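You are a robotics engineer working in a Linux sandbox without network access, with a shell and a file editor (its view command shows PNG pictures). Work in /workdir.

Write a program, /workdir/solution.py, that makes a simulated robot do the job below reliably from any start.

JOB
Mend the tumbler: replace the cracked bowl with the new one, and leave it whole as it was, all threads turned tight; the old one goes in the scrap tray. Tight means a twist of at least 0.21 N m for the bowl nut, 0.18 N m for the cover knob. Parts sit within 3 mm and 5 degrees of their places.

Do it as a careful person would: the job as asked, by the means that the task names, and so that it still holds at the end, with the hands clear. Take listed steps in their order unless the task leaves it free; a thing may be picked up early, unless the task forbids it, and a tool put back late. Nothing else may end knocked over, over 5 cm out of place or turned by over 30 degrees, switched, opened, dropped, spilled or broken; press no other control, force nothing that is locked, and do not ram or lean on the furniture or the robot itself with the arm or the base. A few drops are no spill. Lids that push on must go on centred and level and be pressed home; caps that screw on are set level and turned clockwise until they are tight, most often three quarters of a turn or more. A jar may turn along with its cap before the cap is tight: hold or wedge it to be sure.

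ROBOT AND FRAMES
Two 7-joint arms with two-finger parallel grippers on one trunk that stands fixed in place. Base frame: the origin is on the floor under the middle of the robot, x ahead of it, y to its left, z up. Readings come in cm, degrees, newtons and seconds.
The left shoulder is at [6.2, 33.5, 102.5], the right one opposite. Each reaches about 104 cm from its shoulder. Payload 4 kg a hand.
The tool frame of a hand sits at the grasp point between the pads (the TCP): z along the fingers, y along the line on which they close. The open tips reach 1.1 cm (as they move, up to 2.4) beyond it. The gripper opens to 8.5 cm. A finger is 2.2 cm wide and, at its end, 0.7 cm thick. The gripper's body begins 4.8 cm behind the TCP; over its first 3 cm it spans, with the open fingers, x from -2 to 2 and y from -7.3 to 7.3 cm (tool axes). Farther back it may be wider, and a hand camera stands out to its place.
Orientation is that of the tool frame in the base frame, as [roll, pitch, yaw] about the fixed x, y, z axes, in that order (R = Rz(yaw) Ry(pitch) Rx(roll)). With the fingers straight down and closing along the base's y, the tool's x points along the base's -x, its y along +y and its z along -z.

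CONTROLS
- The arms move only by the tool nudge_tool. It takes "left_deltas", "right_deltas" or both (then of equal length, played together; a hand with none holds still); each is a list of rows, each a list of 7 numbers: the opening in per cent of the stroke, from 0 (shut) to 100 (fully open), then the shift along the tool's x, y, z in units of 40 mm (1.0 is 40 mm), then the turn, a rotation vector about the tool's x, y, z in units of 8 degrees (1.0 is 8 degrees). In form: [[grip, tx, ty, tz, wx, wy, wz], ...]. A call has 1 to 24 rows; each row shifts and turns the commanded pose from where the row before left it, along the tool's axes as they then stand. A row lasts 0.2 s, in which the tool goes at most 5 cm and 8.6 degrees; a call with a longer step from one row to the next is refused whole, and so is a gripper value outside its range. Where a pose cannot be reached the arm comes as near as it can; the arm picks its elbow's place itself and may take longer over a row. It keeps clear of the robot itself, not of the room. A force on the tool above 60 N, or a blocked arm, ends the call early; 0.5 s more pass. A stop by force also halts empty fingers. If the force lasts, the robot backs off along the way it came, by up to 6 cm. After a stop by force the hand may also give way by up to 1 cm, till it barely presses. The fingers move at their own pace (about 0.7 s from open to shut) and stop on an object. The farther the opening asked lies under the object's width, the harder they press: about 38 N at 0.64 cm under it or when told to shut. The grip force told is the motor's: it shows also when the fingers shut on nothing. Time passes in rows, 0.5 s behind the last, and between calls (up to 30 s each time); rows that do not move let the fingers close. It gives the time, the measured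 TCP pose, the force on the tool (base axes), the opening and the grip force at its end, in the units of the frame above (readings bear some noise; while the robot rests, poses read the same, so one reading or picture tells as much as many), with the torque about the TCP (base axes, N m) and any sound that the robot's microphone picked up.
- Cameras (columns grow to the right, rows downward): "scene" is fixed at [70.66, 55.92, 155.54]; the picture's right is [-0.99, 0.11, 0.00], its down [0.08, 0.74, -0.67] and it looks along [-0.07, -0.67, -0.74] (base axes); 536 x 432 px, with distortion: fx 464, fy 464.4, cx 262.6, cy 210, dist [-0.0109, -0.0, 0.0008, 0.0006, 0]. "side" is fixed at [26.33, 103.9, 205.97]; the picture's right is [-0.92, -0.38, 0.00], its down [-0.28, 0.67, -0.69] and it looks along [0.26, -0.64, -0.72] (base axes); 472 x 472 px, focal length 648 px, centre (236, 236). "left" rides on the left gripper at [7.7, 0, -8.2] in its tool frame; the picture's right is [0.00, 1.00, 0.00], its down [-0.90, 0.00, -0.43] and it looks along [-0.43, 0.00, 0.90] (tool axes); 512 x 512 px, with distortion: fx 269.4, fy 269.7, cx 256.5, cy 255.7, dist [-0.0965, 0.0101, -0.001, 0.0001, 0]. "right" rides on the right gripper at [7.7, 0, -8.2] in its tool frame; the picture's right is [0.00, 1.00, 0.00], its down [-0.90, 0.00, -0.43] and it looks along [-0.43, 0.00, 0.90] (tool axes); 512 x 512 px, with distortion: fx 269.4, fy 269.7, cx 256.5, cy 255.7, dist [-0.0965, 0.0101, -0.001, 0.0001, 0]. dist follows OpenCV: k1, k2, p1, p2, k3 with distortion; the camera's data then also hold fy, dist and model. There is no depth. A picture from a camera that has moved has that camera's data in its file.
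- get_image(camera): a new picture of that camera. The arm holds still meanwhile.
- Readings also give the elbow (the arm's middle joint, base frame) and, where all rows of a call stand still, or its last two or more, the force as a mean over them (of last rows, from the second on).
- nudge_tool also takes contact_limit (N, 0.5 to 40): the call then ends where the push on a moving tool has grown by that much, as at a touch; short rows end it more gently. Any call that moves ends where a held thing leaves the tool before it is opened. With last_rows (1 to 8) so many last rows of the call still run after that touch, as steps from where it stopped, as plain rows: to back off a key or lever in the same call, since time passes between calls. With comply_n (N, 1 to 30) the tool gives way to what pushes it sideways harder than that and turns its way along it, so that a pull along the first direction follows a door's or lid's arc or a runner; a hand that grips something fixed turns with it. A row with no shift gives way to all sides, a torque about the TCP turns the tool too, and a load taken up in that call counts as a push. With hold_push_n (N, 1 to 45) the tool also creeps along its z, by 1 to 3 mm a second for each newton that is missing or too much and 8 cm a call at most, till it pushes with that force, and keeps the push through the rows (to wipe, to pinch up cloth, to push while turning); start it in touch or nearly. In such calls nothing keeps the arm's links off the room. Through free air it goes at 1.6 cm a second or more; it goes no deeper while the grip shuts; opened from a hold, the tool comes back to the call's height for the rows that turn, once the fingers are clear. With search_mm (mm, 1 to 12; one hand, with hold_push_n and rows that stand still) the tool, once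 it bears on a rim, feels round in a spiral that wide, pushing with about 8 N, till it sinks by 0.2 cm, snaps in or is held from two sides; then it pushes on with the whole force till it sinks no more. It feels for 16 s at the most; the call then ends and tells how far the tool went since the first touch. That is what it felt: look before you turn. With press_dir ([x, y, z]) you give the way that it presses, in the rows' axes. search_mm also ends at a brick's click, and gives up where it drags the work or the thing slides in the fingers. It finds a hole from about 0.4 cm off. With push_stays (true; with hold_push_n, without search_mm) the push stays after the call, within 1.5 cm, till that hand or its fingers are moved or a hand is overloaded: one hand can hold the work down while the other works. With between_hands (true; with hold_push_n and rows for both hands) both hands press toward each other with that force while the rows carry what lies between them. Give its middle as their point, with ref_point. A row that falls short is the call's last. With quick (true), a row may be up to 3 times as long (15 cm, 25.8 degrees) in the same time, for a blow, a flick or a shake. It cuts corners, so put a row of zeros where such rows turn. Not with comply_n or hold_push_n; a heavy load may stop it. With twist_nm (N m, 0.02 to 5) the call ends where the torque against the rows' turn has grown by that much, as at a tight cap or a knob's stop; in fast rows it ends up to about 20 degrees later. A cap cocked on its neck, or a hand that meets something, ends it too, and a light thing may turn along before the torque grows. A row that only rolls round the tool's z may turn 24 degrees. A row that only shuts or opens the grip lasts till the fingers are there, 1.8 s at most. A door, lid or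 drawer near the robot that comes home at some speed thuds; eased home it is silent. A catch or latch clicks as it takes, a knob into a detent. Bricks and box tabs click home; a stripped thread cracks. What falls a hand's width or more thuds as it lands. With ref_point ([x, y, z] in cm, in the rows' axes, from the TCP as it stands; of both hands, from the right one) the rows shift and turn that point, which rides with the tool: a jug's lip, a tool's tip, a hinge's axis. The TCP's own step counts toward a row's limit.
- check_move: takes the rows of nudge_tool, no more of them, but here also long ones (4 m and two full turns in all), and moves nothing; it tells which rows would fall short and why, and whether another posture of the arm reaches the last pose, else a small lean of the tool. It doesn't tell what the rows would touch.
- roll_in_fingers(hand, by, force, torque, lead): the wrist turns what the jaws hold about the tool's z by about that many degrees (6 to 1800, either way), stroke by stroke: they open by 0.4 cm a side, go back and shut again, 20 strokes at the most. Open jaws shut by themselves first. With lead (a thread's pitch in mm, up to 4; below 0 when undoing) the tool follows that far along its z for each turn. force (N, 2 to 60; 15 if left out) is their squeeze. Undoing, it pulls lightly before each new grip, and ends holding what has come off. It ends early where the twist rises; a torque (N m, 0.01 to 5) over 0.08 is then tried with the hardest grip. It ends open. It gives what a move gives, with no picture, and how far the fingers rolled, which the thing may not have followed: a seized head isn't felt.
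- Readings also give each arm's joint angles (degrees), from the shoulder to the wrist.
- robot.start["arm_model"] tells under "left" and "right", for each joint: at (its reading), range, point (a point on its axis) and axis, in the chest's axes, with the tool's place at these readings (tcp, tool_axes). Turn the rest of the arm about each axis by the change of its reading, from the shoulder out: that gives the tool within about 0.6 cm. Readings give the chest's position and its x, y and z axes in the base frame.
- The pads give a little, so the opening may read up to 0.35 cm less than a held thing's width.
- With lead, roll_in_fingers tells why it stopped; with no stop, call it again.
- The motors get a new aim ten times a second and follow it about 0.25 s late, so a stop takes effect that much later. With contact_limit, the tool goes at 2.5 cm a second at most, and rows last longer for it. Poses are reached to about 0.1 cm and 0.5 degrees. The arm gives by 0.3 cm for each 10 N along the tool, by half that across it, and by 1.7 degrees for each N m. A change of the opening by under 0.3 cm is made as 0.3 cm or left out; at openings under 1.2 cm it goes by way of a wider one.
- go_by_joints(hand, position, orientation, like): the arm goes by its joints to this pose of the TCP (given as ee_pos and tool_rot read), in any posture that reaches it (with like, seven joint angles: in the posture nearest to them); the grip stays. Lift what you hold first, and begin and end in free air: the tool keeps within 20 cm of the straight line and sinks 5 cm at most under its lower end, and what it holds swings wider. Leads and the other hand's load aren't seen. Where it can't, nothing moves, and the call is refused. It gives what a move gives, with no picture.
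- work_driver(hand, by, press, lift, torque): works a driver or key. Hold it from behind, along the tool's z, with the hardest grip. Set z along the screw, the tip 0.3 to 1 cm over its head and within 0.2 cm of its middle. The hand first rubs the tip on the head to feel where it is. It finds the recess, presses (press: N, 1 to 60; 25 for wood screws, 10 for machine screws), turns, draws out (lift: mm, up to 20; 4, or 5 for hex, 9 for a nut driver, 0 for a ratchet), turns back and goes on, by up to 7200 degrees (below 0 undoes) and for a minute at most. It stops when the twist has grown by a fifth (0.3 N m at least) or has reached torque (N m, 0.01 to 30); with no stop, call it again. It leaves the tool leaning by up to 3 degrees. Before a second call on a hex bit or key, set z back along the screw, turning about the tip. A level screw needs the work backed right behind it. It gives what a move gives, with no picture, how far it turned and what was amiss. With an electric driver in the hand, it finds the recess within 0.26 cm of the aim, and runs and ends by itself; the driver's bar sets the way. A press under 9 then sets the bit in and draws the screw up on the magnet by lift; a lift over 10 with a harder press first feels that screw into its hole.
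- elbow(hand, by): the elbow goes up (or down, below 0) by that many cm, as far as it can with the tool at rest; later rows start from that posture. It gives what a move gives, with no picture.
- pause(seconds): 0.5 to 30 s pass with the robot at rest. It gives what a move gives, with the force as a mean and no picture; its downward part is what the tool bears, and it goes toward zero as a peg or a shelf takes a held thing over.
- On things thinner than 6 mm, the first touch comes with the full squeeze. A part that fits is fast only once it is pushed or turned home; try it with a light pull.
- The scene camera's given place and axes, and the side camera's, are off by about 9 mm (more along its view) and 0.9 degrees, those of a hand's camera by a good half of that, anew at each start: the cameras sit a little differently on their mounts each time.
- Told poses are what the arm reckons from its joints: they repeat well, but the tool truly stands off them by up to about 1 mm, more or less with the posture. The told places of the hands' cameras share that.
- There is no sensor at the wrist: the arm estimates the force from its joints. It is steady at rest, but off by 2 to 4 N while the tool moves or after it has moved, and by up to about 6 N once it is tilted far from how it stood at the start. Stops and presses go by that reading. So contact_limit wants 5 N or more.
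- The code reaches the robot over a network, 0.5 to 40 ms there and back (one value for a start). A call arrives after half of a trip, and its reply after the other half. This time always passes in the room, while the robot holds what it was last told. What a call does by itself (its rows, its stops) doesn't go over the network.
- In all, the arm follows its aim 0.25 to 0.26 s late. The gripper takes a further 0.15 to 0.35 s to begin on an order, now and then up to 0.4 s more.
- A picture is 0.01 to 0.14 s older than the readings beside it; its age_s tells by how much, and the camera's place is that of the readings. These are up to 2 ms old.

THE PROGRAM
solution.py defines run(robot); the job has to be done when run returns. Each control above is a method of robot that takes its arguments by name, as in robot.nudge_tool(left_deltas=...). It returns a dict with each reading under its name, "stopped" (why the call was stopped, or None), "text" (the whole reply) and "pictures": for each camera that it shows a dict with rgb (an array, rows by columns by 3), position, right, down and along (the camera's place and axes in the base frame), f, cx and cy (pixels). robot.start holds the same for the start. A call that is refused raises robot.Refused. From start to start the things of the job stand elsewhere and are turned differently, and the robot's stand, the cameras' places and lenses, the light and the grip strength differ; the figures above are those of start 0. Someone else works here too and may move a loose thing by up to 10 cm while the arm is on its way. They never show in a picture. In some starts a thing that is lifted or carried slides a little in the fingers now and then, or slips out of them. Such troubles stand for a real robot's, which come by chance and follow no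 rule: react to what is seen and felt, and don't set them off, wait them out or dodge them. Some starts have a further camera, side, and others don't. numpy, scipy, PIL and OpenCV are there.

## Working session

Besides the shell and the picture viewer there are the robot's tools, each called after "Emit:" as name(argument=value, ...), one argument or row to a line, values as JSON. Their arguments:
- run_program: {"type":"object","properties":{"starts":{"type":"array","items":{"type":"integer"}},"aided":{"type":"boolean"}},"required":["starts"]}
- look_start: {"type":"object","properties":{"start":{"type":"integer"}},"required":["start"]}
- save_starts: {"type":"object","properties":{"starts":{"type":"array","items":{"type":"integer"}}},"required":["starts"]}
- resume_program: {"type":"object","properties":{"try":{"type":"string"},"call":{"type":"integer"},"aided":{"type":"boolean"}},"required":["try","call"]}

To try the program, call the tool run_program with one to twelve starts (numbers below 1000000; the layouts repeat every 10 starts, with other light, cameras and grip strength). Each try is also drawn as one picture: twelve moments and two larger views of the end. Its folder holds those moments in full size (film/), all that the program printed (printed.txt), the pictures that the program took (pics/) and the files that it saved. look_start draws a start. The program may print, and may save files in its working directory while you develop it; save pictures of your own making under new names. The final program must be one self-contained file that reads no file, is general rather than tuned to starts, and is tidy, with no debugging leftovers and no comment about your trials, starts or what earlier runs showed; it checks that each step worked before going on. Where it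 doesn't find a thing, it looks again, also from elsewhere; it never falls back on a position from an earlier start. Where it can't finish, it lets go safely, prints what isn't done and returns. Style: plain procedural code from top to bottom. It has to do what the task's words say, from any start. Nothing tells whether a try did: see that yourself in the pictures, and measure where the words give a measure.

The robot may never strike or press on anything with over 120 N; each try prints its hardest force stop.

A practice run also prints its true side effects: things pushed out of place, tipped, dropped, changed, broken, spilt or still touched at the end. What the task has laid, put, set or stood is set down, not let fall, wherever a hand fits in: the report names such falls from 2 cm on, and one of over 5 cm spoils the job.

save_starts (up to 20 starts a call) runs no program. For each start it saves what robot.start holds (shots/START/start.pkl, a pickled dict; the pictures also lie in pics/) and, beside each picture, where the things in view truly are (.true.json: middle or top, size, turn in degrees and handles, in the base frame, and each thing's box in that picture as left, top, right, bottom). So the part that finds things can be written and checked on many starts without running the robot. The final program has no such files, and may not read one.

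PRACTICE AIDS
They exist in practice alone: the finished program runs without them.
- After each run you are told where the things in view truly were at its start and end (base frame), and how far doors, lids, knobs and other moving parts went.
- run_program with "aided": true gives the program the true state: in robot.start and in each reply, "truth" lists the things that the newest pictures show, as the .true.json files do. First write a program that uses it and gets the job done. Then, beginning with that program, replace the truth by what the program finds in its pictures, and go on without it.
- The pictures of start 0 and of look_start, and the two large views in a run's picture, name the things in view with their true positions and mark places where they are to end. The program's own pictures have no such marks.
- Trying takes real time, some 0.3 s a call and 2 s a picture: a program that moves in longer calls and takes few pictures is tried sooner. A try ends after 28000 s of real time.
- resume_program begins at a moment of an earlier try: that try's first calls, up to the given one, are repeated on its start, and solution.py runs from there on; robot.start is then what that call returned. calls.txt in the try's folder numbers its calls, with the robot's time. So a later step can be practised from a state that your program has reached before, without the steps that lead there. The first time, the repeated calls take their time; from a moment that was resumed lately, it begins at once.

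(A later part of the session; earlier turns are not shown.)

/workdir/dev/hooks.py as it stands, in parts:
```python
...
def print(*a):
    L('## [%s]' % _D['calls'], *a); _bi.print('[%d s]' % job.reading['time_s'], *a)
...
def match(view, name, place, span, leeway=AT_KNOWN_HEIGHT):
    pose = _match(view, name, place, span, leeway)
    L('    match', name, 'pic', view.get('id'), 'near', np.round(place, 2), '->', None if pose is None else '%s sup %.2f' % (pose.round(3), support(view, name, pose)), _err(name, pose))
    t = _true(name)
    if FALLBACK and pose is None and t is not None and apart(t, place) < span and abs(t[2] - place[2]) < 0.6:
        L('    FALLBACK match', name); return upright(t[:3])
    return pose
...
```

```bash
cd /workdir; cat dev/p3_motion.py
```

```text
# ---------------------------------------------------------------- moving the hand

def tool_pose():
    return (np.array(job.reading['right_ee_pos'], float),
            Rotation.from_euler('xyz', job.reading['right_tool_rot'], degrees=True).as_matrix())


def bearing(point):
    return np.degrees(np.arctan2(point[1] - SHOULDER[1], point[0] - SHOULDER[0]))


def facing(point, tilt=0.0, turn=0.0):
    """Tool axes for work at this point: fingers down, leaning out by tilt, the camera on the far side."""
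    return Rotation.from_euler('xyz', [180, -tilt, bearing(point) + turn], degrees=True).as_matrix()


def spare_reach(tcp, tool):
    return ARM_SPAN - np.linalg.norm(tcp - HAND_LENGTH * tool[:, 2] - SHOULDER)


def rows_between(start, old, point, tool, pace):
    """Steps (shift and turn, in the tool's axes) along the straight line from one pose to another."""
    turn = Rotation.from_matrix(old.T @ tool).as_rotvec(degrees=True)
    count = max(1, int(np.ceil(max(np.linalg.norm(point - start) / pace, np.linalg.norm(turn) / 8))))
    return [np.r_[(point - start) / count @ old @ Rotation.from_rotvec(turn * i / count, degrees=True).as_matrix(),
                  turn / count] for i in range(count)]


def as_deltas(steps, opening):
    return [[opening, *(step / [4, 4, 4, 8, 8, 8]).tolist()] for step in steps]


def play(steps, **limits):
    """Runs the steps and tells whether they ran to their end. A part that leaves the fingers is a setback."""
    for first in range(0, len(steps), 24):
        job.reading = job.robot.nudge_tool(right_deltas=as_deltas(steps[first:first + 24], job.opening), **limits)
        if job.held and job.reading['right_width'] < 2.4:
            name, job.held = job.held, None
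            job.lost_at = at_height(tool_pose()[0], job.table)
            raise Setback(f'the {name} slipped out of the fingers')
        if job.reading['stopped']:
            return False
    return True


def set_opening(opening):
    if opening != job.opening:
        job.opening = opening
        play([np.zeros(6)])


def move(point, tool, pace=3.0, **limits):
    return play(rows_between(*tool_pose(), point, tool, pace), **limits)


def go(point, tool, within=0.5):
    """Moves through free air, and corrects till the hand is that near."""
    for _ in range(4):
        tcp, old = tool_pose()
        turn = Rotation.from_matrix(old.T @ tool).magnitude()
        if np.linalg.norm(tcp - point) < within and turn < within / 10:
            return
        if not move(point, tool):
            raise Setback('the hand met something on its way')
    if np.linalg.norm(tool_pose()[0] - point) > within + 0.3:
        raise Setback('the arm fell short of its aim')


def feel_to(z, pace=0.25, force=6):
    """Moves the TCP straight up or down to this height, gently. Tells whether it got there without a touch."""
    tcp, tool = tool_pose()
    return move(at_height(tcp, z), tool, pace, contact_limit=force)


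def roll_to(turn, pace=23.5, sink=0.0, **limits):
    """Rolls the upright hand till it stands this many degrees anticlockwise of its middle position."""
    tcp, tool = tool_pose()
    angle = (np.degrees(np.arctan2(tool[1, 0], tool[0, 0])) - bearing(tcp) + 180) % 360 - 180 - turn
    count = max(1, int(np.ceil(abs(angle) / pace)))
    return play([np.array([0, 0, sink, 0, 0, angle]) / count] * count, **limits)


def cruise_heights():
    """Heights of the TCP at which the hand and its load clear the things on the bench, and the tumbler."""
    hang = -(tool_pose()[1] @ job.hold)[2] if job.held else FINGERTIP + 0.6
    return job.table + BOARD_TOP + BOWL['height'] + 1.2 + hang, job.table + ROD_TOP + 0.7 + hang


def by_tumbler(points):
    return apart(points, job.axis) < 17


def travel(point, tool, within=0.5):
    """Takes the hand to this point, or as near above it as is safe, passing over whatever stands between."""
    start, old = tool_pose()
    low, high = cruise_heights()
    safe = high if by_tumbler(start) else low
    if start[2] < safe - 0.3 and not feel_to(safe, pace=0.5, force=12):
        raise Setback('the hand caught on something as it rose')
    start = tool_pose()[0]
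    end = at_height(point, max(point[2], high if by_tumbler(point) else low))
    shares = np.linspace(0, 1, 50)
    crossing = shares[by_tumbler(start + shares[:, None] * (end - start))]
    turn = Rotation.from_matrix(old.T @ tool).as_rotvec()
    for share in crossing[[0, -1]] if len(crossing) else []:
        via = start + share * (end - start)
        if via[2] < high - 0.3:
            axes = old @ Rotation.from_rotvec(share * turn).as_matrix()
            via[2] = high
            while spare_reach(via, axes) < 0:
                via -= 0.01 * at_height(via - SHOULDER, 0)
            go(via, axes, within=1.0)
    go(end, tool, within)


def clearance(tcp, tool, name):
    """The least gap between the open hand and the things that stand about, other than this part."""
    balls = tcp + HAND_BALLS[:, :3] @ tool.T
    things = [(place, radius(other), PARTS[other]['height']) for other, place in job.places.items() if other != name]
    things.append((at_height(job.axis, job.table), radius('cover'), ROD_TOP + 0.6))
    return min(np.min(np.hypot(np.maximum(apart(balls, place) - size, 0),
                               np.maximum(balls[:, 2] - place[2] - height, 0)) - HAND_BALLS[:, 3])
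               for place, size, height in things)


def grasp_point(name, place, tool):
    return place + PARTS[name]['grip'] * UP - 1.4 * tool[:, 2]


def approach(name, place):
    """Tool axes with which the hand best gets at the part; it leans more than usual only if it has to."""
    def merit(tool):
        tcp = grasp_point(name, place, tool)
        return min(spare_reach(tcp, tool), 0) + min(clearance(tcp, tool, name), 0.8)

    tilt = PARTS[name]['tilt']
    return max((facing(place, lean, turn) for lean in (tilt, tilt + 12, tilt + 24)
                for turn in (0, 30, -30, 60, -60, 90, -90, 135, -135)), key=merit)


def look_down(point, tilt=0, height=0.0):
    """A view with the camera right above this point, from as low as is safe or from this height."""
    for lean in range(tilt, 46, 5):
        tool = facing(point, lean)
        tcp = point - tool @ job.mount[:3]
        low, high = cruise_heights()
        tcp[2] = max(height, high if by_tumbler(tcp) or by_tumbler(point) else low)
        if spare_reach(tcp, tool) > 0:
            break
    travel(tcp, tool, within=0.15)
    return look()


# ---------------------------------------------------------------- looking round

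def survey():
    """A view of the whole bench."""
    set_opening(OPEN)
    travel(SURVEY_POINT, Rotation.from_euler('xyz', SURVEY_ANGLES, degrees=True).as_matrix(), within=0.3)
    return look()


def bench_levels():
    return job.table + BOARD_TOP, job.table


def map_bench(view):
    """Notes where the new bowl, the tray and the board are, and how much bare room lies round each point."""
    if 'new bowl' not in job.stack:
        found = patches(view, 'new bowl', job.table + BOARD_TOP)
        if found:
            job.places['new bowl'] = found[0]
    job.tray = find_tray(view)
    colours = colour_map(view, job.table + BOARD_TOP)
    if job.board is None:
        job.board = find_board(colours)
    behind_bowl = distance_inside(~colours['blue']) < 0.8
    bare = colours['green'] | behind_bowl | (np.abs(job.board) < 1.8)
    job.room = distance_inside(cv2.medianBlur(bare.astype(np.uint8), 5))


def cell_of(point):
    cell = np.round((point[:2] - BENCH[0, 0]) / CELL).astype(int)
    return tuple(np.clip(cell, 0, np.array(BENCH.shape[:2]) - 1))


def free_spot(name, taken=()):
    """The best place on the bench to lay this part, away from the taken places (each with its radius)."""
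    size, tilt = radius(name), PARTS[name]['tilt']
    taken = [*taken, *job.blocked, *((place, radius(other)) for other, place in job.places.items() if other != name)]
    level = np.maximum(job.board - min(size, 3.0) - 1, -job.board - size - 0.5)
    best, spot = -np.inf, None
    for cell in map(tuple, 5 * np.argwhere(np.minimum(job.room - size, level)[::5, ::5] > 0)):
        place = at_height(BENCH[cell], job.table + BOARD_TOP * (job.board[cell] > 0))
        tool = facing(place, tilt)
        tcp = grasp_point(name, place, tool)
        reach = spare_reach(tcp + 10 * UP, tool)
        if reach < 0:
            continue
        margin = min(job.room[cell] - size, level[cell], clearance(tcp, tool, name), apart(place, job.axis) - 17,
                     job.room[cell_of(tcp + tool @ job.mount[:3])] - 2,
                     *(apart(place, other) - max(size, 4) - other_size for other, other_size in taken))
        merit = (min(margin, 1.5) + 0.3 * min(margin, 3) + 0.08 * min(reach, 11) + 0.15 * min(job.room[cell], 9)
                 + 0.5 * (job.board[cell] > 0) - 0.015 * apart(place, job.axis))
        if margin > 0 and merit > best:
            best, spot = merit, place
    if spot is None:
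        raise Setback(f'there is no room to lay the {name} down')
    return spot


def choose_spot(name):
    """Where this part goes when it comes off."""
    if name == 'old bowl':
        if job.tray is None:
            raise Setback('the scrap tray is not to be seen')
        return job.tray
    if name == 'knob' and 'cover' in job.stack and 'old bowl' in job.stack:
        return free_spot(name, [(free_spot('cover'), radius('cover') + 1)])
    return free_spot(name)


def search(name):
    """Looks over the whole bench for a part, beginning where it was last known to be."""
    last = job.places[name]
    stands = [np.array([x, y, job.table]) for x in (60, 74) for y in (-62, -40, -18, 6)]
    for stand in [last, *sorted(stands, key=lambda point: apart(point, last))]:
        view = look_down(stand - [7, 0, 0], tilt=25, height=job.table + 26)
        pose = sight(view, name, last, bench_levels())
        if pose is not None:
            return pose
    raise Setback(f'the {name} is nowhere to be seen')


def locate(name):
    """Finds a part that lies on the bench. Gives its pose, and leaves the hand above it, ready to take it."""
    set_opening(OPEN)
    for _ in range(4):
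        above = look_down(job.places[name], PARTS[name]['tilt'])
        seen = sight(above, name, job.places[name], bench_levels())
        if seen is None:
            seen = search(name)
        job.places[name] = at_height(seen, np.clip(seen[2], job.table, job.table + BOARD_TOP))
        if apart(seen, above['at']) > 1.5:
            continue
        tool = approach(name, job.places[name])
        tcp = grasp_point(name, job.places[name], tool)
        travel(tcp, tool, within=0.15)
        if radius(name) < 2:
            feel_to(tcp[2] + 4, pace=0.5)
        pose = triangulate(above, look(), name, seen)
        if pose is not None:
            job.places[name] = pose[:3]
            return pose
    raise Setback(f'the {name} could not be made out clearly')


def on_rod(name):
    """Looks at the tumbler and notes where its rod stands. Gives the part's pose if it is on the rod."""
    set_opening(OPEN)
    marker = [part for part in job.stack if radius(part) > 2][-1]
    level = job.table + PARTS[marker]['seat']
    for _ in range(3):
        above = look_down(job.axis)
        seen = sight(above, marker, at_height(job.axis, level), [level])
        if seen is None or abs(seen[2] - level) > 1:
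            break
        shift = apart(seen, job.axis)
        if marker == 'base' or shift > 0.25:
            job.axis = at_height(seen, job.table)
        if shift < 1:
            break
    seen = match(above, name, at_height(job.axis, job.table + PARTS[name]['seat']), 0.5, AT_ANY_HEIGHT)
    if seen is None:
        return None
    travel(job.axis, facing(job.axis), within=0.15)
    pose = triangulate(above, look(), name, seen)
    return pose if pose is not None and pose[2] > job.table + PARTS[name]['seat'] - 0.45 else None


# ---------------------------------------------------------------- taking, carrying and laying down

def shut_on(name):
    set_opening(SHUT)
    if not 2.6 < job.reading['right_width'] < 3.4:
        set_opening(OPEN)
        raise Setback(f'the fingers did not close on the {name}')


def reach_round(name, place, tool):
    """Brings the open fingers down round the part."""
    tcp = grasp_point(name, place, tool)
    set_opening(OPEN)
    if apart(tool_pose()[0], tcp) > 2:
        travel(tcp, tool)
    go(at_height(tcp, tool_pose()[0][2]), tool, within=0.15)
    if not feel_to(tcp[2] + 0.3, pace=0.45, force=7):
        raise Setback(f'the fingers met something above the {name}')
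    go(tcp, tool, within=0.03)


def take_hold(name, place):
    """Notes that the fingers now hold the part, which has this place."""
    tcp, tool = tool_pose()
    job.held, job.hold = name, (place - tcp) @ tool * [1, 0, 1]
    job.lost_at = at_height(place, job.table)
    job.places.pop(name, None)
    job.stack = [part for part in job.stack if part != name]


def held_place():
    tcp, tool = tool_pose()
    return tcp + tool @ job.hold


def held_pose():
    """How the camera sees the held part lie in the hand: its place and its axis, in the tool's axes."""
    tcp, tool = tool_pose()
    pose = match(look(), job.held, held_place(), 0.5, AT_ANY_LEAN if radius(job.held) > 2 else AT_KNOWN_HEIGHT)
    return None if pose is None else np.array([pose[:3] - tcp, [pose[3], pose[4], 1]]) @ tool


def carry_to(point, within=0.5):
    """Carries the held part to above this point, keeping it upright."""
    tool = facing(point, job.tilt)
    travel(point - tool @ job.hold, tool, within)


def lower_onto(level, beyond=0.7):
    """Lowers the held part till it bears on something. Gives how far above the expected level that is."""
    above = np.inf
    while True:
        before = above
        feel_to(tool_pose()[0][2] + level - beyond - held_place()[2])
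        above = held_place()[2] - level
        if above < 0.45 or before - above < 0.3:
            return above


def let_go():
    job.held = None
    set_opening(OPEN)


def lay_down():
    """Sets the held part down at its spot on the bench."""
    name = job.held
    carry_to(job.spot)
    if name == 'old bowl':
        tray = find_tray(look('left'))
        if tray is not None and apart(tray, job.spot) > 3.5:
            job.spot = job.tray = tray
            carry_to(job.spot)
    feel_to(tool_pose()[0][2] + job.spot[2] + 1.5 - held_place()[2], pace=0.5)
    if lower_onto(job.spot[2], beyond=BOARD_TOP + 0.7) > 1.5:
        job.blocked.append((job.spot, 4))
        job.spot = free_spot(name)
        raise Setback(f'something lies where the {name} was to go')
    job.places[name] = at_height(job.spot, np.clip(held_place()[2], job.table, job.table + BOARD_TOP))
    let_go()
```

```bash
cd /workdir; cat dev/p4_task.py; cat dev/hooks.py; cat dev/build.sh; cat dev/off.py
```

```text
# ---------------------------------------------------------------- threads

def regrip(name, turn, rise):
    """Opens, rolls to this turn, and takes the threaded part again, which stands this far over its seat."""
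    set_opening(AJAR)
    roll_to(turn)
    tool = tool_pose()[1]
    tcp = grasp_point(name, job.axis + (PARTS[name]['seat'] + rise) * UP, tool)
    if np.linalg.norm(tool_pose()[0] - tcp) > 0.08:
        move(tcp, tool)
    shut_on(name)


def comes_free():
    """Tries with a light pull whether the gripped part is off its thread."""
    return feel_to(tool_pose()[0][2] + 0.6, pace=0.1, force=7)


def unscrew(name):
    """Turns the part off its thread, stroke by stroke, and ends holding it."""
    lead = THREAD_PITCH * STROKE / 360
    for stroke in range(14):
        rise = min(stroke * lead, THREAD_LENGTH)
        regrip(name, -STROKE / 2, rise)
        roll_to(STROKE / 2, sink=-lead)
        if rise + 2.5 * lead > THREAD_LENGTH and comes_free():
            tcp = tool_pose()[0]
            take_hold(name, tcp - grasp_point(name, np.zeros(3), facing(tcp)))
            return
    raise Setback(f'the {name} does not come off its thread')


def felt_twist(count):
    """The mean torque about the upright, in N m, with which the hand is being turned back."""
    readings = []
    for _ in range(count):
        job.reading = job.robot.pause(seconds=0.5)
        readings.append(job.reading['right_wrist_torque'][2])
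    return np.mean(readings)


def tighten(name):
    """Turns on in small steps till the twist is reached. Gives that twist, or None if none builds up."""
    regrip(name, 20, 0.0)
    set_opening(AJAR)
    idle = felt_twist(12)
    shut_on(name)
    for step in range(20):
        play([np.array([0, 0, 0, 0, 0, 2.0])] * 2)
        twist = felt_twist(3) - idle
        if twist > PARTS[name]['twist'] - 0.05:
            twist = felt_twist(10) - idle
            if twist > PARTS[name]['twist']:
                return twist
        elif step >= 6 and twist < 0.08:
            break
    return None


def screw_on(name):
    """Turns the gripped part, which bears on the top of its thread, down till it is tight."""
    lead = THREAD_PITCH * STROKE / 360
    rise = THREAD_LENGTH
    for stroke in range(14):
        if not roll_to(-STROKE / 2, pace=23.5 if 0 < stroke < 5 else 12, sink=lead, twist_nm=0.15):
            twist = tighten(name)
            if twist is not None:
                print(f'The {name} is tight: {twist:.2f} N m.')
                return
        rise = max(rise - lead, 0.0)
        if stroke == 1 and comes_free():
            take_hold(name, tool_pose()[0] - grasp_point(name, np.zeros(3), facing(job.axis)))
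            raise Setback(f'the {name} did not catch its thread')
        regrip(name, STROKE / 2, rise)
    raise Setback(f'the {name} does not get tight')


# ---------------------------------------------------------------- the steps of the job

def find_tumbler(name):
    """Brings both arms to their stations, finds the tumbler by its cover, and calibrates the camera on it."""
    reading = job.reading
    steps = rows_between(np.array(reading['left_ee_pos']),
                         Rotation.from_euler('xyz', reading['left_tool_rot'], degrees=True).as_matrix(),
                         WATCH_POINT, Rotation.from_euler('xyz', WATCH_ANGLES, degrees=True).as_matrix(), 4.0)
    job.robot.nudge_tool(left_deltas=as_deltas(steps[:24], 100))
    job.reading = job.robot.go_by_joints(hand='right', position=(SURVEY_POINT + job.stray).tolist(),
                                         orientation=SURVEY_ANGLES, like=SURVEY_JOINTS)
    job.stray = np.array([4, 9 if job.stray[1] <= 0 else -9, -2])
    set_opening(OPEN)
    views = [look()]
    level = TABLE_HEIGHT + PARTS[name]['seat']
    poses = [match(views[0], name, place, 2.0, AT_ANY_HEIGHT) for place in patches(views[0], name, level)[:3]]
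    poses = [pose for pose in poses if pose is not None]
    if not poses:
        raise Setback('the tumbler is not to be seen')
    job.axis = at_height(poses[0], TABLE_HEIGHT)
    heading = facing(job.axis)
    for out, aside, height, tilt, turn in ((-5, 0, 27, 30, 0), (-5, -4, 26, 0, 140), (-5, 4, 26, 0, 45),
                                           (-2, -4, 25, 0, -50), (0, 0, 25, 0, -145), (0, 0, 25, 0, 0)):
        go(job.axis + heading @ [out, aside, -height], facing(job.axis, tilt, turn), within=0.2)
        views.append(look())
    mount, place = calibrate(views, at_height(job.axis, level))
    if min(support(mounted(view, mount), name, upright(place)) for view in views) < 0.5:
        raise Setback('the views of the cover do not agree')
    job.mount, job.table = mount, place[2] - PARTS[name]['seat']
    job.axis = at_height(place, job.table)


def lift_off(name, pose):
    """Takes the part that is on the rod into the hand."""
    job.tilt = PARTS[name]['tilt']
    place = at_height(job.axis, pose[2] if pose[2] > job.table + PARTS[name]['seat'] + 0.3
                      else job.table + PARTS[name]['seat'])
    reach_round(name, place, facing(job.axis, job.tilt))
    if 'twist' in PARTS[name]:
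        unscrew(name)
        feel_to(cruise_heights()[1], pace=0.5, force=12)
        roll_to(0)
    else:
        shut_on(name)
        take_hold(name, place)


def pick_up(name):
    """Finds the part on the bench and takes it into the hand. Tells whether it is held upright and as usual."""
    pose = locate(name)
    place, tool = pose[:3], approach(name, pose[:3])
    for level in bench_levels():
        if abs(place[2] - level) < 0.25:
            place = at_height(place, level)
    job.tilt = np.degrees(np.arccos(min(-tool[2, 2], 1)))
    reach_round(name, place, tool)
    shut_on(name)
    take_hold(name, place)
    job.spot = place
    return abs(job.tilt - PARTS[name]['tilt']) < 1 and np.hypot(*pose[3:5]) < 0.03


def take_off(name):
    """Takes the part off the tumbler and lays it down."""
    if name not in job.places:
        map_bench(survey())
        job.spot = choose_spot(name)
        pose = on_rod(name)
        if pose is not None:
            lift_off(name, pose)
            lay_down()
            return
        if name in job.stack:
            raise Setback(f'the {name} is not to be seen on the tumbler')
        job.places[name] = job.lost_at
    locate(name)


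def scrap(name):
    """Sees to it that the old bowl stands in the tray."""
    for _ in range(3):
        job.places.setdefault(name, job.lost_at)
        map_bench(survey())
        tray = choose_spot(name)
        pose = locate(name)
        if apart(pose, tray) < 3 and pose[2] < tray[2] + 0.6:
            return
        pick_up(name)
        job.spot = tray
        lay_down()
    raise Setback(f'the {name} does not stay in the tray')


def slide_onto_rod(name):
    """Fetches the part from the bench and lowers it down the rod till it bears on its seat or its thread."""
    if not pick_up(name):
        job.spot = free_spot(name)
        raise Setback(f'the {name} lay awkwardly and is laid down afresh')
    taken = held_pose()
    if taken is None or apart(taken[0], job.hold) > 0.3:
        raise Setback(f'the {name} does not sit squarely in the fingers')
    carry_to(job.axis, within=0.03)
    now = held_pose()
    if now is None or apart(now[0], taken[0]) > 0.1 or np.linalg.norm(now[1] - taken[1]) > 0.02:
        raise Setback(f'the {name} has slid in the fingers')
    seat = job.table + PARTS[name]['seat'] + (THREAD_LENGTH if 'twist' in PARTS[name] else 0)
    if abs(lower_onto(seat)) > 0.45:
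        raise Setback(f'the {name} did not go down onto its seat')
    job.held = None


def put_on(name):
    """Puts the part in its place on the tumbler, tightens it if it has a thread, and checks how it sits."""
    pose = None if name in job.places else on_rod(name)
    if pose is None:
        job.places.setdefault(name, job.lost_at)
        slide_onto_rod(name)
    elif pose[2] > job.table + PARTS[name]['seat'] + (THREAD_LENGTH if 'twist' in PARTS[name] else 0) + 0.3:
        job.spot = free_spot(name)
        lift_off(name, pose)
        raise Setback(f'the {name} sat too high')
    elif 'twist' in PARTS[name]:
        reach_round(name, at_height(job.axis, pose[2]), facing(job.axis))
        shut_on(name)
    if 'twist' in PARTS[name]:
        screw_on(name)
    let_go()
    job.stack = [part for part in job.stack if part != name] + [name]
    pose = on_rod(name)
    if pose is None or abs(pose[2] - job.table - PARTS[name]['seat']) > 0.3 or apart(pose, job.axis) > 0.3:
        job.stack.remove(name)
        raise Setback(f'the {name} does not sit in its place')
    if name == 'nut':
        job.axis = at_height(pose, job.table)


def free_the_hand():
    """Lays down what the hand holds, and opens it."""
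    for _ in range(4):
        if job.held:
            try:
                lay_down()
            except (Setback, job.robot.Refused) as reason:
                print(f'Setback: {reason}.')
    if job.held:
        lower_onto(job.table)
    let_go()


def persist(step, name):
    """Does a step, beginning it again after a setback. Tells whether it was done."""
    for _ in range(6):
        try:
            step(name)
            return True
        except (Setback, job.robot.Refused) as reason:
            print(f'Setback: {reason}.')
            free_the_hand()
    return False


STEPS = [(find_tumbler, 'cover', 'find the tumbler'),
         (take_off, 'knob', 'unscrew the knob'),
         (take_off, 'cover', 'take off the cover'),
         (take_off, 'nut', 'unscrew the nut'),
         (take_off, 'washer', 'take off the washer'),
         (take_off, 'old bowl', 'take off the cracked bowl'),
         (scrap, 'old bowl', 'put the cracked bowl in the tray'),
         (put_on, 'new bowl', 'put on the new bowl'),
         (put_on, 'washer', 'put on the washer'),
         (put_on, 'nut', 'screw the nut tight'),
         (put_on, 'cover', 'put on the cover'),
         (put_on, 'knob', 'screw the knob tight'),
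         (scrap, 'old bowl', 'check that the cracked bowl is still in the tray')]


def begin(robot):
    vars(job).update(robot=robot, reading=robot.start, opening=100, table=TABLE_HEIGHT, axis=None, tray=None, board=None,
                     held=None, hold=None, tilt=0, spot=None, lost_at=None, places={}, blocked=[],
                     stray=np.zeros(3), stack=['base', 'old bowl', 'washer', 'nut', 'cover', 'knob'])
    tcp, tool = tool_pose()
    told = view_of(robot.start['pictures']['right'])
    job.mount = np.r_[(told['at'] - tcp) @ tool, Rotation.from_matrix(tool.T @ told['axes']).as_rotvec()]


def run(robot):
    begin(robot)
    for index, (step, name, _) in enumerate(STEPS):
        if not persist(step, name):
            print('Not done: ' + '; '.join(words for _, _, words in STEPS[index:]) + '.')
            break
    else:
        print('The tumbler is mended and the cracked bowl is in the tray.')
    if job.axis is not None:
        persist(lambda _: survey(), None)


# ================================================================ DEV HOOKS
import pickle as _pk, os as _os, time as _time, traceback as _tb, builtins as _bi
np.set_printoptions(precision=3, suppress=True, linewidth=200)
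_log = open('log.txt', 'w')
FALLBACK = True
_D = dict(calls=0, truth=None, kept=[], n=0)
_NAMES = {'base': 'vibratory tumbler base', 'old bowl': 'cracked bowl', 'new bowl': 'new bowl', 'washer': 'spacer washer', 'nut': 'bowl nut', 'cover': 'tumbler cover', 'knob': 'cover knob', 'tray': 'scrap tray'}
def L(*a):
    _log.write(' '.join(str(x) for x in a) + '\n'); _log.flush()
def print(*a):
    L('## [%s]' % _D['calls'], *a); _bi.print('[%d s]' % job.reading['time_s'], *a)
def _true(name):
    for x in _D['truth'] or []:
        if x['name'] == _NAMES[name] and ('centre' in x or 'top' in x):
            return np.r_[x['top'], 0] if 'top' in x else np.r_[x['centre'][:2], x['foot_top_z'][0], x['tilt']]
class _Spy:
    def __init__(s, r): s.r = r; s.start = r.start; s.Refused = r.Refused
    def __getattr__(s, name):
        f = getattr(s.r, name)
        def g(**kw):
            _D['calls'] += 1
            try:
                r = f(**kw)
            except Exception as e:
                L('   REFUSED', name, e); raise
            if name == 'get_image':
                t = r.get('truth'); _D['truth'] = t.get('things', t) if isinstance(t, dict) else t
                _D['pic'] = r['pictures'][kw['camera']]
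            elif name == 'pause':
                L('   . %d pause T %s F %s' % (_D['calls'], r['right_wrist_torque'], r['right_wrist_force']))
            else:
                rows = kw.get('right_deltas')
                what = '%s x%d g%s %s' % ('n', len(rows), rows[0][0], np.round(np.sum(rows, 0)[1:] * [4, 4, 4, 8, 8, 8], 2).tolist()) if rows else name
                lim = {k: v for k, v in kw.items() if k in ('contact_limit', 'twist_nm', 'hold_push_n', 'search_mm', 'comply_n')}
                snd = [l for l in r['text'].split('\n') if 'sound' in l.lower() or 'hear' in l.lower() or 'microph' in l.lower()]
                L('   . %d %s %s t%.0f p%s r%s F%s T%s w%s %s %s' % (_D['calls'], what, lim or '', r['time_s'], r['right_ee_pos'], r['right_tool_rot'], r['right_wrist_force'], r['right_wrist_torque'][2], r['right_width'], ('STOP ' + str(r['stopped'])[:150]) if r['stopped'] else '', snd or ''))
            return r
        return g
_look = look
def look(camera='right'):
    v = _look(camera)
    _D['n'] += 1
    v['id'] = _D['n']
    import inspect
    tag = '/'.join(f.function for f in inspect.stack()[1:4][::-1])
    L('  pic %d (call %d) %s' % (v['id'], _D['calls'], tag))
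    _pk.dump(dict(id=v['id'], tag=tag, step=_D.get('step'), pic=_D['pic'], read={k: x for k, x in job.reading.items() if k not in ('pictures', 'truth', 'text')}, truth=_D['truth'], mount=job.mount, table=job.table, camera=camera, held=job.held, hold=job.hold), open('kept.pkl', 'ab'))
    return v
def _err(name, pose):
    t = _true(name)
    return '' if t is None else ('err %s' % (pose[:3] - t[:3]).round(2) if pose is not None else 'true %s' % t[:3]) + (' ttilt %s' % t[3] if t[3] else '')
_match = match
def match(view, name, place, span, leeway=AT_KNOWN_HEIGHT):
    pose = _match(view, name, place, span, leeway)
    L('    match', name, 'pic', view.get('id'), 'near', np.round(place, 2), '->', None if pose is None else '%s sup %.2f' % (pose.round(3), support(view, name, pose)), _err(name, pose))
    t = _true(name)
    if FALLBACK and pose is None and t is not None and apart(t, place) < span and abs(t[2] - place[2]) < 0.6:
        L('    FALLBACK match', name); return upright(t[:3])
    return pose
_tri = triangulate
def triangulate(above, aslant, name, seen):
    pose = _tri(above, aslant, name, seen)
    L('  TRI', name, None if pose is None else '%s sup %.2f %.2f' % (pose.round(3), support(above, name, pose), support(aslant, name, pose)), _err(name, pose), 'axis', job.axis[:2], 'base', _true('base'))
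    t = _true(name)
    if FALLBACK and pose is None and t is not None and apart(t, seen) < 0.5:
        L('    FALLBACK tri', name); return upright(t[:3])
    return pose
_hp = held_pose
def held_pose():
    p = _hp(); t = _true(job.held); tcp, tool = tool_pose()
    L('  HELD', job.held, None if p is None else (p[0] - job.hold, p[1]), 'true', None if t is None else ((t[:3] - tcp) @ tool - job.hold, t[3]))
    return p
_lt = lower_onto
def lower_onto(z, **kw):
    r = _lt(z, **kw); L('  LOWER', job.held, 'onto %.2f above %.2f' % (z, r)); return r
_ft = find_tray
def find_tray(view):
    p = _ft(view); L('  TRAY', p, _err('tray', p)); return p
_ftw = felt_twist
def felt_twist(count):
    r = _ftw(count); L('  TWIST %.3f (%d) yaw %s' % (r, count, job.reading['right_tool_rot'][2])); return r
_persist = persist
def persist(step, name):
    _D['step'] = '%s %s' % (step.__name__, name)
    L('STEP', _D['step'], 'call', _D['calls'], 't', job.reading['time_s'], 'cpu %.0f' % _time.process_time(), 'axis', job.axis, 'table', job.table, 'mount', job.mount)
    _pk.dump({k: v for k, v in vars(job).items() if k not in ('robot', 'reading')}, open('state_%d.pkl' % _D['calls'], 'wb'))
    return _persist(step, name)
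_run = run
def run(robot):
    try:
        _run(_Spy(robot))
    except Exception:
        L(_tb.format_exc()); raise
#!/bin/bash
# build.sh [dev] [extra]
cd /workdir
cat dev/p1_head.py dev/p2_vision.py dev/p3_motion.py dev/p4_task.py > solution.py
if [ "$1" = dev ]; then cat dev/hooks.py $2 >> solution.py; fi
python3 -m py_compile solution.py && wc -l solution.py
import pickle,time,sys
exec(open('dev/p1_head.py').read()); exec(open('dev/p2_vision.py').read())
np.set_printoptions(precision=3, suppress=True, linewidth=200)
job.table=74.0
def load(run): return {k['tag']: k for k in pickle.load(open(run + '/kept.pkl', 'rb'))}
NAMES={'base':'vibratory tumbler base','old bowl':'cracked bowl','new bowl':'new bowl','washer':'spacer washer','nut':'bowl nut','cover':'tumbler cover','knob':'cover knob','tray':'scrap tray'}
def true(k,name):
    for x in k['truth']:
        if x['name']==NAMES[name]:
            return np.array(x['top'],float) if 'top' in x else np.r_[x['centre'][:2],x['foot_top_z'][0]]
M0=np.r_[7.7,0,-8.23,Rotation.from_euler('zyx',[90,-25.5,0],degrees=True).as_rotvec()]
def V(k,mount):
    r=k['read']
    return mounted(dict(view_of(k['pic']),hand=(np.array(r['right_ee_pos']),Rotation.from_euler('xyz',r['right_tool_rot'],degrees=True).as_matrix(),r['right_width'])),mount)
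def draw(view,name,pose,half=None,sc=3):
    im=view['rgb'][...,::-1].clip(0,255); im=(255*(im/255)**0.7).astype(np.uint8)
    pts,n,seen=outline(view,name,pose); px=project(view,pts)
    like=edge_likeness(view,px[None],n)[0]
    c=(px.max(0)+px.min(0))/2; half=half or (px.max(0)-px.min(0)).max()*0.75
    s=200/half
    A=np.array([[s,0,200-s*c[0]],[0,s,200-s*c[1]]])
    out=cv2.warpAffine(im,A,(400,400),flags=cv2.INTER_CUBIC)
    for p,se,l in zip(px,seen,like):
        q=A@np.r_[p,1]
        cv2.circle(out,(int(round(q[0])),int(round(q[1]))),1,(255,0,0) if not se else (0,255,0) if l>0.3 else (0,0,255),-1)
    return out
def sheet(ims,cols,name='v/a.png'):
    ims=list(ims)+[np.zeros_like(ims[0])]*(-len(ims)%cols)
    cv2.imwrite(name,np.vstack([np.hstack(ims[i:i+cols]) for i in range(0,len(ims),cols)]))
```

```bash
cd /workdir; ls runs; for s in 20 21 22 23; do echo == $s; grep -E "^STEP|^##|FALLBACK" runs/009_start$s/log.txt | cut -c1-110 | head -70; done
```

```text
002_start0
003_start0
004_start0
005_start0
006_start0
006_start1
006_start2
006_start3
006_start4
006_start5
006_start6
006_start7
006_start8
006_start9
007_start0
008_start0
008_start1
008_start17
008_start19
008_start2
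008_start3
008_start4
008_start5
008_start6
008_start7
008_start8
008_start9
009_start20
009_start21
009_start22
009_start23
== 20
STEP find_tumbler cover call 0 t 0.0 cpu 2 axis None table 74.0 mount [ 7.701  0.003 -8.227 -0.347 -0.347  1.5
STEP take_off knob call 16 t 35.0 cpu 4 axis [ 68.469 -13.66   74.101] table 74.10053864043046 mount [ 7.108 -
## [66] Setback: the hand met something on its way.
## [69] Setback: the hand met something on its way.
## [72] Setback: the hand met something on its way.
## [75] Setback: the hand met something on its way.
## [78] Setback: the hand met something on its way.
STEP take_off cover call 136 t 297.9 cpu 11 axis [ 68.158 -13.501  74.101] table 74.10053864043046 mount [ 7.1
STEP take_off nut call 156 t 332.5 cpu 12 axis [ 68.158 -13.501  74.101] table 74.10053864043046 mount [ 7.108
STEP take_off washer call 215 t 478.0 cpu 14 axis [ 68.158 -13.501  74.101] table 74.10053864043046 mount [ 7.
STEP take_off old bowl call 235 t 514.7 cpu 15 axis [ 68.158 -13.501  74.101] table 74.10053864043046 mount [ 
STEP scrap old bowl call 256 t 556.4 cpu 18 axis [ 68.158 -13.501  74.101] table 74.10053864043046 mount [ 7.1
STEP put_on new bowl call 265 t 572.4 cpu 20 axis [ 68.158 -13.501  74.101] table 74.10053864043046 mount [ 7.
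STEP put_on washer call 294 t 617.7 cpu 21 axis [ 68.158 -13.501  74.101] table 74.10053864043046 mount [ 7.10
STEP put_on nut call 322 t 660.9 cpu 22 axis [ 68.158 -13.501  74.101] table 74.10053864043046 mount [ 7.108 -
## [1013] Setback: the nut does not get tight.
## [1216] The nut is tight: 0.36 N m.
STEP put_on cover call 1222 t 1674.2 cpu 25 axis [ 68.156 -13.531  74.101] table 74.10053864043046 mount [ 7.1
STEP put_on knob call 1248 t 1708.5 cpu 26 axis [ 68.156 -13.531  74.101] table 74.10053864043046 mount [ 7.10
## [1623] The knob is tight: 0.28 N m.
STEP scrap old bowl call 1629 t 2169.9 cpu 29 axis [ 68.156 -13.531  74.101] table 74.10053864043046 mount [ 7
## [1635] The tumbler is mended and the cracked bowl is in the tray.
STEP <lambda> None call 1635 t 2180.5 cpu 30 axis [ 68.156 -13.531  74.101] table 74.10053864043046 mount [ 7.
== 21
STEP find_tumbler cover call 0 t 0.0 cpu 2 axis None table 74.0 mount [ 7.67   0.027 -8.2   -0.35  -0.348  1.5
STEP take_off knob call 17 t 36.7 cpu 5 axis [ 70.153 -12.082  73.91 ] table 73.91034284352371 mount [ 7.79   
STEP take_off cover call 77 t 185.5 cpu 8 axis [ 70.153 -12.082  73.91 ] table 73.91034284352371 mount [ 7.79 
STEP take_off nut call 98 t 221.2 cpu 10 axis [ 70.153 -12.082  73.91 ] table 73.91034284352371 mount [ 7.79  
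STEP take_off washer call 157 t 368.8 cpu 12 axis [ 70.153 -12.082  73.91 ] table 73.91034284352371 mount [ 7.
STEP take_off old bowl call 176 t 405.1 cpu 14 axis [ 70.153 -12.082  73.91 ] table 73.91034284352371 mount [ 
STEP scrap old bowl call 196 t 446.4 cpu 17 axis [ 70.153 -12.082  73.91 ] table 73.91034284352371 mount [ 7.7
STEP put_on new bowl call 205 t 462.4 cpu 18 axis [ 70.153 -12.082  73.91 ] table 73.91034284352371 mount [ 7.
STEP put_on washer call 232 t 507.9 cpu 19 axis [ 70.153 -12.082  73.91 ] table 73.91034284352371 mount [ 7.79
STEP put_on nut call 261 t 547.7 cpu 20 axis [ 70.153 -12.082  73.91 ] table 73.91034284352371 mount [ 7.79   
## [736] The nut is tight: 0.33 N m.
STEP put_on cover call 742 t 1139.4 cpu 22 axis [ 70.062 -12.121  73.91 ] table 73.91034284352371 mount [ 7.79
STEP put_on knob call 765 t 1170.5 cpu 23 axis [ 70.062 -12.121  73.91 ] table 73.91034284352371 mount [ 7.79 
    FALLBACK match knob
## [785] Setback: the knob has slid in the fingers.
## [810] Setback: the knob has slid in the fingers.
## [835] Setback: the knob has slid in the fingers.
    FALLBACK match knob
## [861] Setback: the knob has slid in the fingers.
## [886] Setback: the knob has slid in the fingers.
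## [911] Setback: the knob has slid in the fingers.
## [916] Not done: screw the knob tight; check that the cracked bowl is still in the tray.
STEP <lambda> None call 916 t 1393.4 cpu 27 axis [ 70.062 -12.121  73.91 ] table 73.91034284352371 mount [ 7.7
== 22
STEP find_tumbler cover call 0 t 0.0 cpu 2 axis None table 74.0 mount [ 7.68  -0.06  -8.23  -0.351 -0.349  1.5
STEP take_off knob call 16 t 34.1 cpu 4 axis [ 66.451 -14.562  74.009] table 74.00880693687998 mount [ 7.273 -
STEP take_off cover call 74 t 173.1 cpu 7 axis [ 66.451 -14.562  74.009] table 74.00880693687998 mount [ 7.273
STEP take_off nut call 95 t 208.8 cpu 9 axis [ 66.451 -14.562  74.009] table 74.00880693687998 mount [ 7.273 -
STEP take_off washer call 153 t 354.1 cpu 11 axis [ 66.451 -14.562  74.009] table 74.00880693687998 mount [ 7.
STEP take_off old bowl call 173 t 392.5 cpu 12 axis [ 66.451 -14.562  74.009] table 74.00880693687998 mount [ 
STEP scrap old bowl call 195 t 436.5 cpu 15 axis [ 66.451 -14.562  74.009] table 74.00880693687998 mount [ 7.2
STEP put_on new bowl call 204 t 452.5 cpu 16 axis [ 66.451 -14.562  74.009] table 74.00880693687998 mount [ 7.
STEP put_on washer call 233 t 498.5 cpu 18 axis [ 66.451 -14.562  74.009] table 74.00880693687998 mount [ 7.27
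STEP put_on nut call 261 t 536.1 cpu 18 axis [ 66.451 -14.562  74.009] table 74.00880693687998 mount [ 7.273 -
## [732] Setback: the nut does not get tight.
## [1573] Setback: the nut does not get tight.
## [2461] Setback: the nut does not get tight.
## [2733] The nut is tight: 0.32 N m.
STEP put_on cover call 2739 t 3281.1 cpu 27 axis [ 66.435 -14.555  74.009] table 74.00880693687998 mount [ 7.2
## [2754] Setback: the cover slipped out of the fingers.
    FALLBACK match new bowl
## [2780] Setback: the cover could not be made out clearly.
## [2805] Setback: the cover could not be made out clearly.
## [2834] Setback: the cover could not be made out clearly.
## [2862] Setback: the cover could not be made out clearly.
## [2891] Setback: the cover could not be made out clearly.
## [2891] Not done: put on the cover; screw the knob tight; check that the cracked bowl is still in the tray.
STEP <lambda> None call 2891 t 3450.7 cpu 62 axis [ 66.435 -14.555  74.009] table 74.00880693687998 mount [ 7.
== 23
STEP find_tumbler cover call 0 t 0.0 cpu 2 axis None table 74.0 mount [ 7.66  -0.01  -8.23  -0.348 -0.348  1.5
STEP take_off knob call 16 t 37.0 cpu 4 axis [ 69.811 -11.185  73.991] table 73.99087652334478 mount [ 7.528 -
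STEP take_off cover call 72 t 182.2 cpu 8 axis [ 69.811 -11.185  73.991] table 73.99087652334478 mount [ 7.528
STEP take_off nut call 93 t 218.0 cpu 10 axis [ 69.811 -11.185  73.991] table 73.99087652334478 mount [ 7.528 
STEP take_off washer call 152 t 366.7 cpu 12 axis [ 69.811 -11.185  73.991] table 73.99087652334478 mount [ 7.
STEP take_off old bowl call 169 t 402.9 cpu 14 axis [ 69.811 -11.185  73.991] table 73.99087652334478 mount [ 
STEP scrap old bowl call 190 t 446.4 cpu 16 axis [ 69.811 -11.185  73.991] table 73.99087652334478 mount [ 7.5
STEP put_on new bowl call 198 t 461.8 cpu 18 axis [ 69.811 -11.185  73.991] table 73.99087652334478 mount [ 7.
STEP put_on washer call 228 t 509.8 cpu 19 axis [ 69.811 -11.185  73.991] table 73.99087652334478 mount [ 7.52
STEP put_on nut call 257 t 552.7 cpu 20 axis [ 69.811 -11.185  73.991] table 73.99087652334478 mount [ 7.528 -
## [768] Setback: the nut does not get tight.
## [1196] The nut is tight: 0.32 N m.
STEP put_on cover call 1202 t 1633.7 cpu 23 axis [ 69.807 -11.198  73.991] table 73.99087652334478 mount [ 7.5
STEP put_on knob call 1228 t 1666.4 cpu 25 axis [ 69.807 -11.198  73.991] table 73.99087652334478 mount [ 7.52
## [1249] Setback: the knob has slid in the fingers.
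## [1274] Setback: the knob has slid in the fingers.
    FALLBACK match knob
## [1299] Setback: the knob has slid in the fingers.
## [1324] Setback: the knob has slid in the fingers.
## [1349] Setback: the knob has slid in the fingers.
## [1374] Setback: the knob has slid in the fingers.
## [1379] Not done: screw the knob tight; check that the cracked bowl is still in the tray.
STEP <lambda> None call 1379 t 1907.5 cpu 29 axis [ 69.807 -11.198  73.991] table 73.99087652334478 mount [ 7.
```

```bash
cd /workdir; cat > dev/lg.py <<'EOF'
import sys,re
run,a,b=sys.argv[1],int(sys.argv[2]),int(sys.argv[3])
nop=len(sys.argv)>4
cur=0
for l in open(f'runs/{run}/log.txt'):
    m=re.match(r'   \. (\d+) ',l)
    if m: cur=int(m.group(1))
    if a<=cur<=b:
        if ' pause ' in l: continue
        l=l.strip().replace(', ',',').replace("'contact_limit': ",'cl').replace("'twist_nm': ",'tw').replace('-0.0,','0,').replace('0.0,','0,')
        l=re.sub(r' +',' ',l)
        if nop and (l.startswith('match') or l.startswith('pic')): continue
        print(l[:190])
EOF
python3 dev/lg.py 009_start21 276 740 x | grep -E "tw0.15|TWIST|##" | awk '{ if ($1=="TWIST") printf "%s ", $2; else print "\n" $0}' | cut -c1-200
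```

```text
. 283 n x13 g20 [0,0,0.06,0,0,149.89] {tw0.15} t581 p[70.17,-12.07,92.94] r[180,-0.4,-131.4] F[3.5,-2.6,2.0] T-0.01 w2.96

. 288 n x13 g20 [0,0,0.06,0,0,299.79] {tw0.15} t591 p[70.15,-12.09,92.88] r[-179.8,-0.1,136.2] F[2.5,-2.7,0.5] T0.02 w2.96 STOP stopped in row 2 (right hand): the torque grew by the amount a
0.021 0.117 0.087 0.153 0.180 0.080 0.100 0.110 0.040 
. 344 n x13 g20 [0,0,0.06,0,0,299.98] {tw0.15} t656 p[70.12,-12.11,92.73] r[179.9,-0.2,-131.8] F[-0.7,-4.0,0.4] T0.09 w2.96

. 348 n x13 g20 [0,0,0.06,0,0,299.88] {tw0.15} t671 p[70.13,-12.12,92.78] r[180,-0.1,-132.1] F[-1.7,-4.6,2.4] T0.06 w2.99

. 353 n x13 g20 [0,0,0.06,0,0,300.02] {tw0.15} t685 p[70.17,-12.06,92.72] r[179.9,0.1,-131.7] F[0.3,-2.0,0.7] T0.14 w2.96

. 358 n x24 g20 [0,0,0.06,0,0,277.22] {tw0.15} t699 p[70.16,-12.07,92.51] r[179.9,0,-108.4] F[1.4,-0.3,0.1] T-0.03 w2.96

. 359 n x2 g20 [0,0,0,0,0,23.1] {tw0.15} t700 p[70.16,-12.07,92.51] r[180,0,-131.6] F[0.9,-3.3,-1.5] T0.05 w2.96

. 363 n x24 g20 [0,0,0.06,0,0,277.22] {tw0.15} t715 p[70.17,-12.07,92.52] r[-180,-0.1,-108.4] F[1.9,-0.1,-0.4] T0.07 w2.99

. 364 n x2 g20 [0,0,0,0,0,23.1] {tw0.15} t716 p[70.18,-12.07,92.52] r[-180,-0.2,-131.7] F[1.1,-0.5,-1.9] T0.05 w2.99

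. 368 n x24 g20 [0,0,0.06,0,0,288.0] {tw0.15} t731 p[70.14,-12.09,92.49] r[179.9,0,-119.5] F[1.9,-0.6,-1.1] T0.09 w2.96

. 369 n x1 g20 [0,0,0,0,0,12.0] {tw0.15} t732 p[70.14,-12.09,92.49] r[179.8,0,-131.4] F[0.7,-2.2,-0.8] T0.24 w2.96

. 374 n x24 g20 [0,0,0.06,0,0,287.99] {tw0.15} t745 p[70.17,-12.08,92.41] r[-179.9,0.4,13.4] F[0.1,-2.1,2.3] T-0.07 w2.96 STOP stopped in row 15 (right hand): the torque grew by the amount a
0.136 0.017 0.023 0.100 0.027 0.160 0.063 0.237 0.210 
. 428 n x24 g20 [0,0,0.06,0,0,277.13] {tw0.15} t802 p[70.13,-12.12,92.51] r[-179.9,-0.3,168.0] F[1.6,-2.6,1.1] T-0.1 w2.96 STOP stopped in row 2 (right hand): the torque grew by the amount a
0.142 0.293 0.177 0.040 0.173 0.087 -0.123 0.093 
. 478 n x24 g20 [0,0,0.06,0,0,277.0] {tw0.15} t856 p[70.14,-12.09,92.5] r[-180,-0.2,167.5] F[0.1,-1.4,0.5] T0.02 w2.96 STOP stopped in row 2 (right hand): the torque grew by the amount asked
0.178 0.180 0.090 0.140 0.137 0.177 0.130 -0.120 
. 528 n x24 g20 [0,0,0.06,0,0,276.93] {tw0.15} t912 p[70.2,-12.11,92.44] r[-179.9,-0.3,167.6] F[0.5,-1.0,2.3] T-0.2 w2.96 STOP stopped in row 2 (right hand): the torque grew by the amount as
0.053 0.153 0.153 0.333 0.288 0.290 0.297 0.053 0.167 0.083 
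. 591 n x24 g20 [0,0,0.06,0,0,277.02] {tw0.15} t980 p[70.19,-12.1,92.44] r[-179.8,-0.4,167.2] F[0.8,-1.7,3.0] T-0.22 w2.96 STOP stopped in row 2 (right hand): the torque grew by the amount a
-0.018 0.013 0.157 0.157 0.290 0.231 0.143 0.227 0.213 0.083 0.147 0.237 0.307 0.222 0.133 0.073 0.040 
. 688 n x24 g20 [0,0,0.06,0,0,276.93] {tw0.15} t1082 p[70.18,-12.1,92.47] r[-179.9,-0.4,167.6] F[2.1,-0.3,1.1] T-0.18 w2.99 STOP stopped in row 2 (right hand): the torque grew by the amount 
-0.043 0.023 0.067 0.160 0.157 0.403 0.282 
## [736] The nut is tight: 0.33 N m.
```

```bash
cd /workdir; python3 dev/lg.py 009_start20 1265 1630 x | grep -E "tw0.15|TWIST|##" | awk '{ if ($1=="TWIST") printf "%s ", $2; else print "\n" $0}' | cut -c1-200; grep -m3 -A12 "twist" runs/009_start20/calls.txt | cut -c1-250 | head -20
```

```text
. 1270 n x13 g20 [0,0,0.06,0,0,150.06] {tw0.15} t1740 p[68.22,-13.45,96.51] r[-179.7,0.1,-132.3] F[6.7,2.3,-1.7] T0.08 w3.01

. 1275 n x13 g20 [0,0,0.06,0,0,299.92] {tw0.15} t1754 p[68.13,-13.58,96.55] r[-180,0.1,-132.2] F[-0.3,-2.7,0.0] T0.0 w2.94

. 1280 n x13 g20 [0,0,0.06,0,0,300.14] {tw0.15} t1769 p[68.12,-13.57,96.48] r[-179.9,0,-132.5] F[0.7,-4.2,-0.9] T0.08 w2.94

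. 1285 n x13 g20 [0,0,0.06,0,0,300.04] {tw0.15} t1783 p[68.15,-13.53,96.41] r[179.9,0.1,-132.2] F[1.0,-0.9,0.1] T0.06 w3.01

. 1289 n x13 g20 [0,0,0.06,0,0,300.24] {tw0.15} t1797 p[68.16,-13.54,96.39] r[179.9,0,-132.4] F[-1.0,-1.3,-1.6] T-0.17 w2.94

. 1294 n x24 g20 [0,0,0.06,0,0,277.03] {tw0.15} t1812 p[68.12,-13.62,96.24] r[180,0.2,-109.2] F[0,-3.1,0.4] T-0.03 w2.94

. 1295 n x2 g20 [0,0,0,0,0,23.09] {tw0.15} t1813 p[68.1,-13.6,96.23] r[179.9,0,-132.3] F[0.5,-3.1,0.3] T-0.04 w2.94

. 1300 n x24 g20 [0,0,0.06,0,0,287.65] {tw0.15} t1823 p[68.12,-13.53,96.24] r[179.9,-0.2,158.9] F[1.4,-4.4,-1.9] T0.04 w3.01 STOP stopped in row 3 (right hand): the torque grew by the amount
-0.051 -0.173 0.007 0.047 0.040 0.160 -0.080 0.027 
. 1351 n x24 g20 [0,0,0.06,0,0,287.84] {tw0.15} t1881 p[68.13,-13.55,96.08] r[-179.9,0,-120.4] F[2.7,-2.5,-0.4] T-0.11 w2.94

. 1352 n x1 g20 [0,0,0,0,0,11.99] {tw0.15} t1882 p[68.13,-13.55,96.07] r[-180,0,-129.0] F[0.5,-2.3,-0.7] T-0.04 w2.94 STOP stopped in row 1 (right hand): the torque grew by the amount asked;
0.038 -0.110 -0.070 -0.077 0.100 0.087 -0.060 0.003 
. 1401 n x24 g20 [0,0,0.06,0,0,277.1] {tw0.15} t1937 p[68.12,-13.49,96.16] r[180,0.2,154.3] F[0.9,-0.4,1.2] T0.05 w3.01 STOP stopped in row 3 (right hand): the torque grew by the amount aske
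0.098 0.063 0.160 -0.020 0.173 0.070 0.227 0.030 
. 1450 n x24 g20 [0,0,0.06,0,0,287.83] {tw0.15} t1992 p[68.19,-13.51,96.14] r[179.9,-0.2,36.0] F[1.7,-2.2,-1.0] T0.1 w3.01 STOP stopped in row 12 (right hand): the torque grew by the amount 
-0.078 0.140 0.033 0.070 0.113 0.067 0.130 0.240 0.034 0.077 0.207 0.154 0.213 0.188 0.113 0.310 0.197 0.203 0.131 0.140 0.140 0.077 0.247 0.116 0.197 0.084 0.193 0.205 
## [1623] The knob is tight: 0.28 N m.
```

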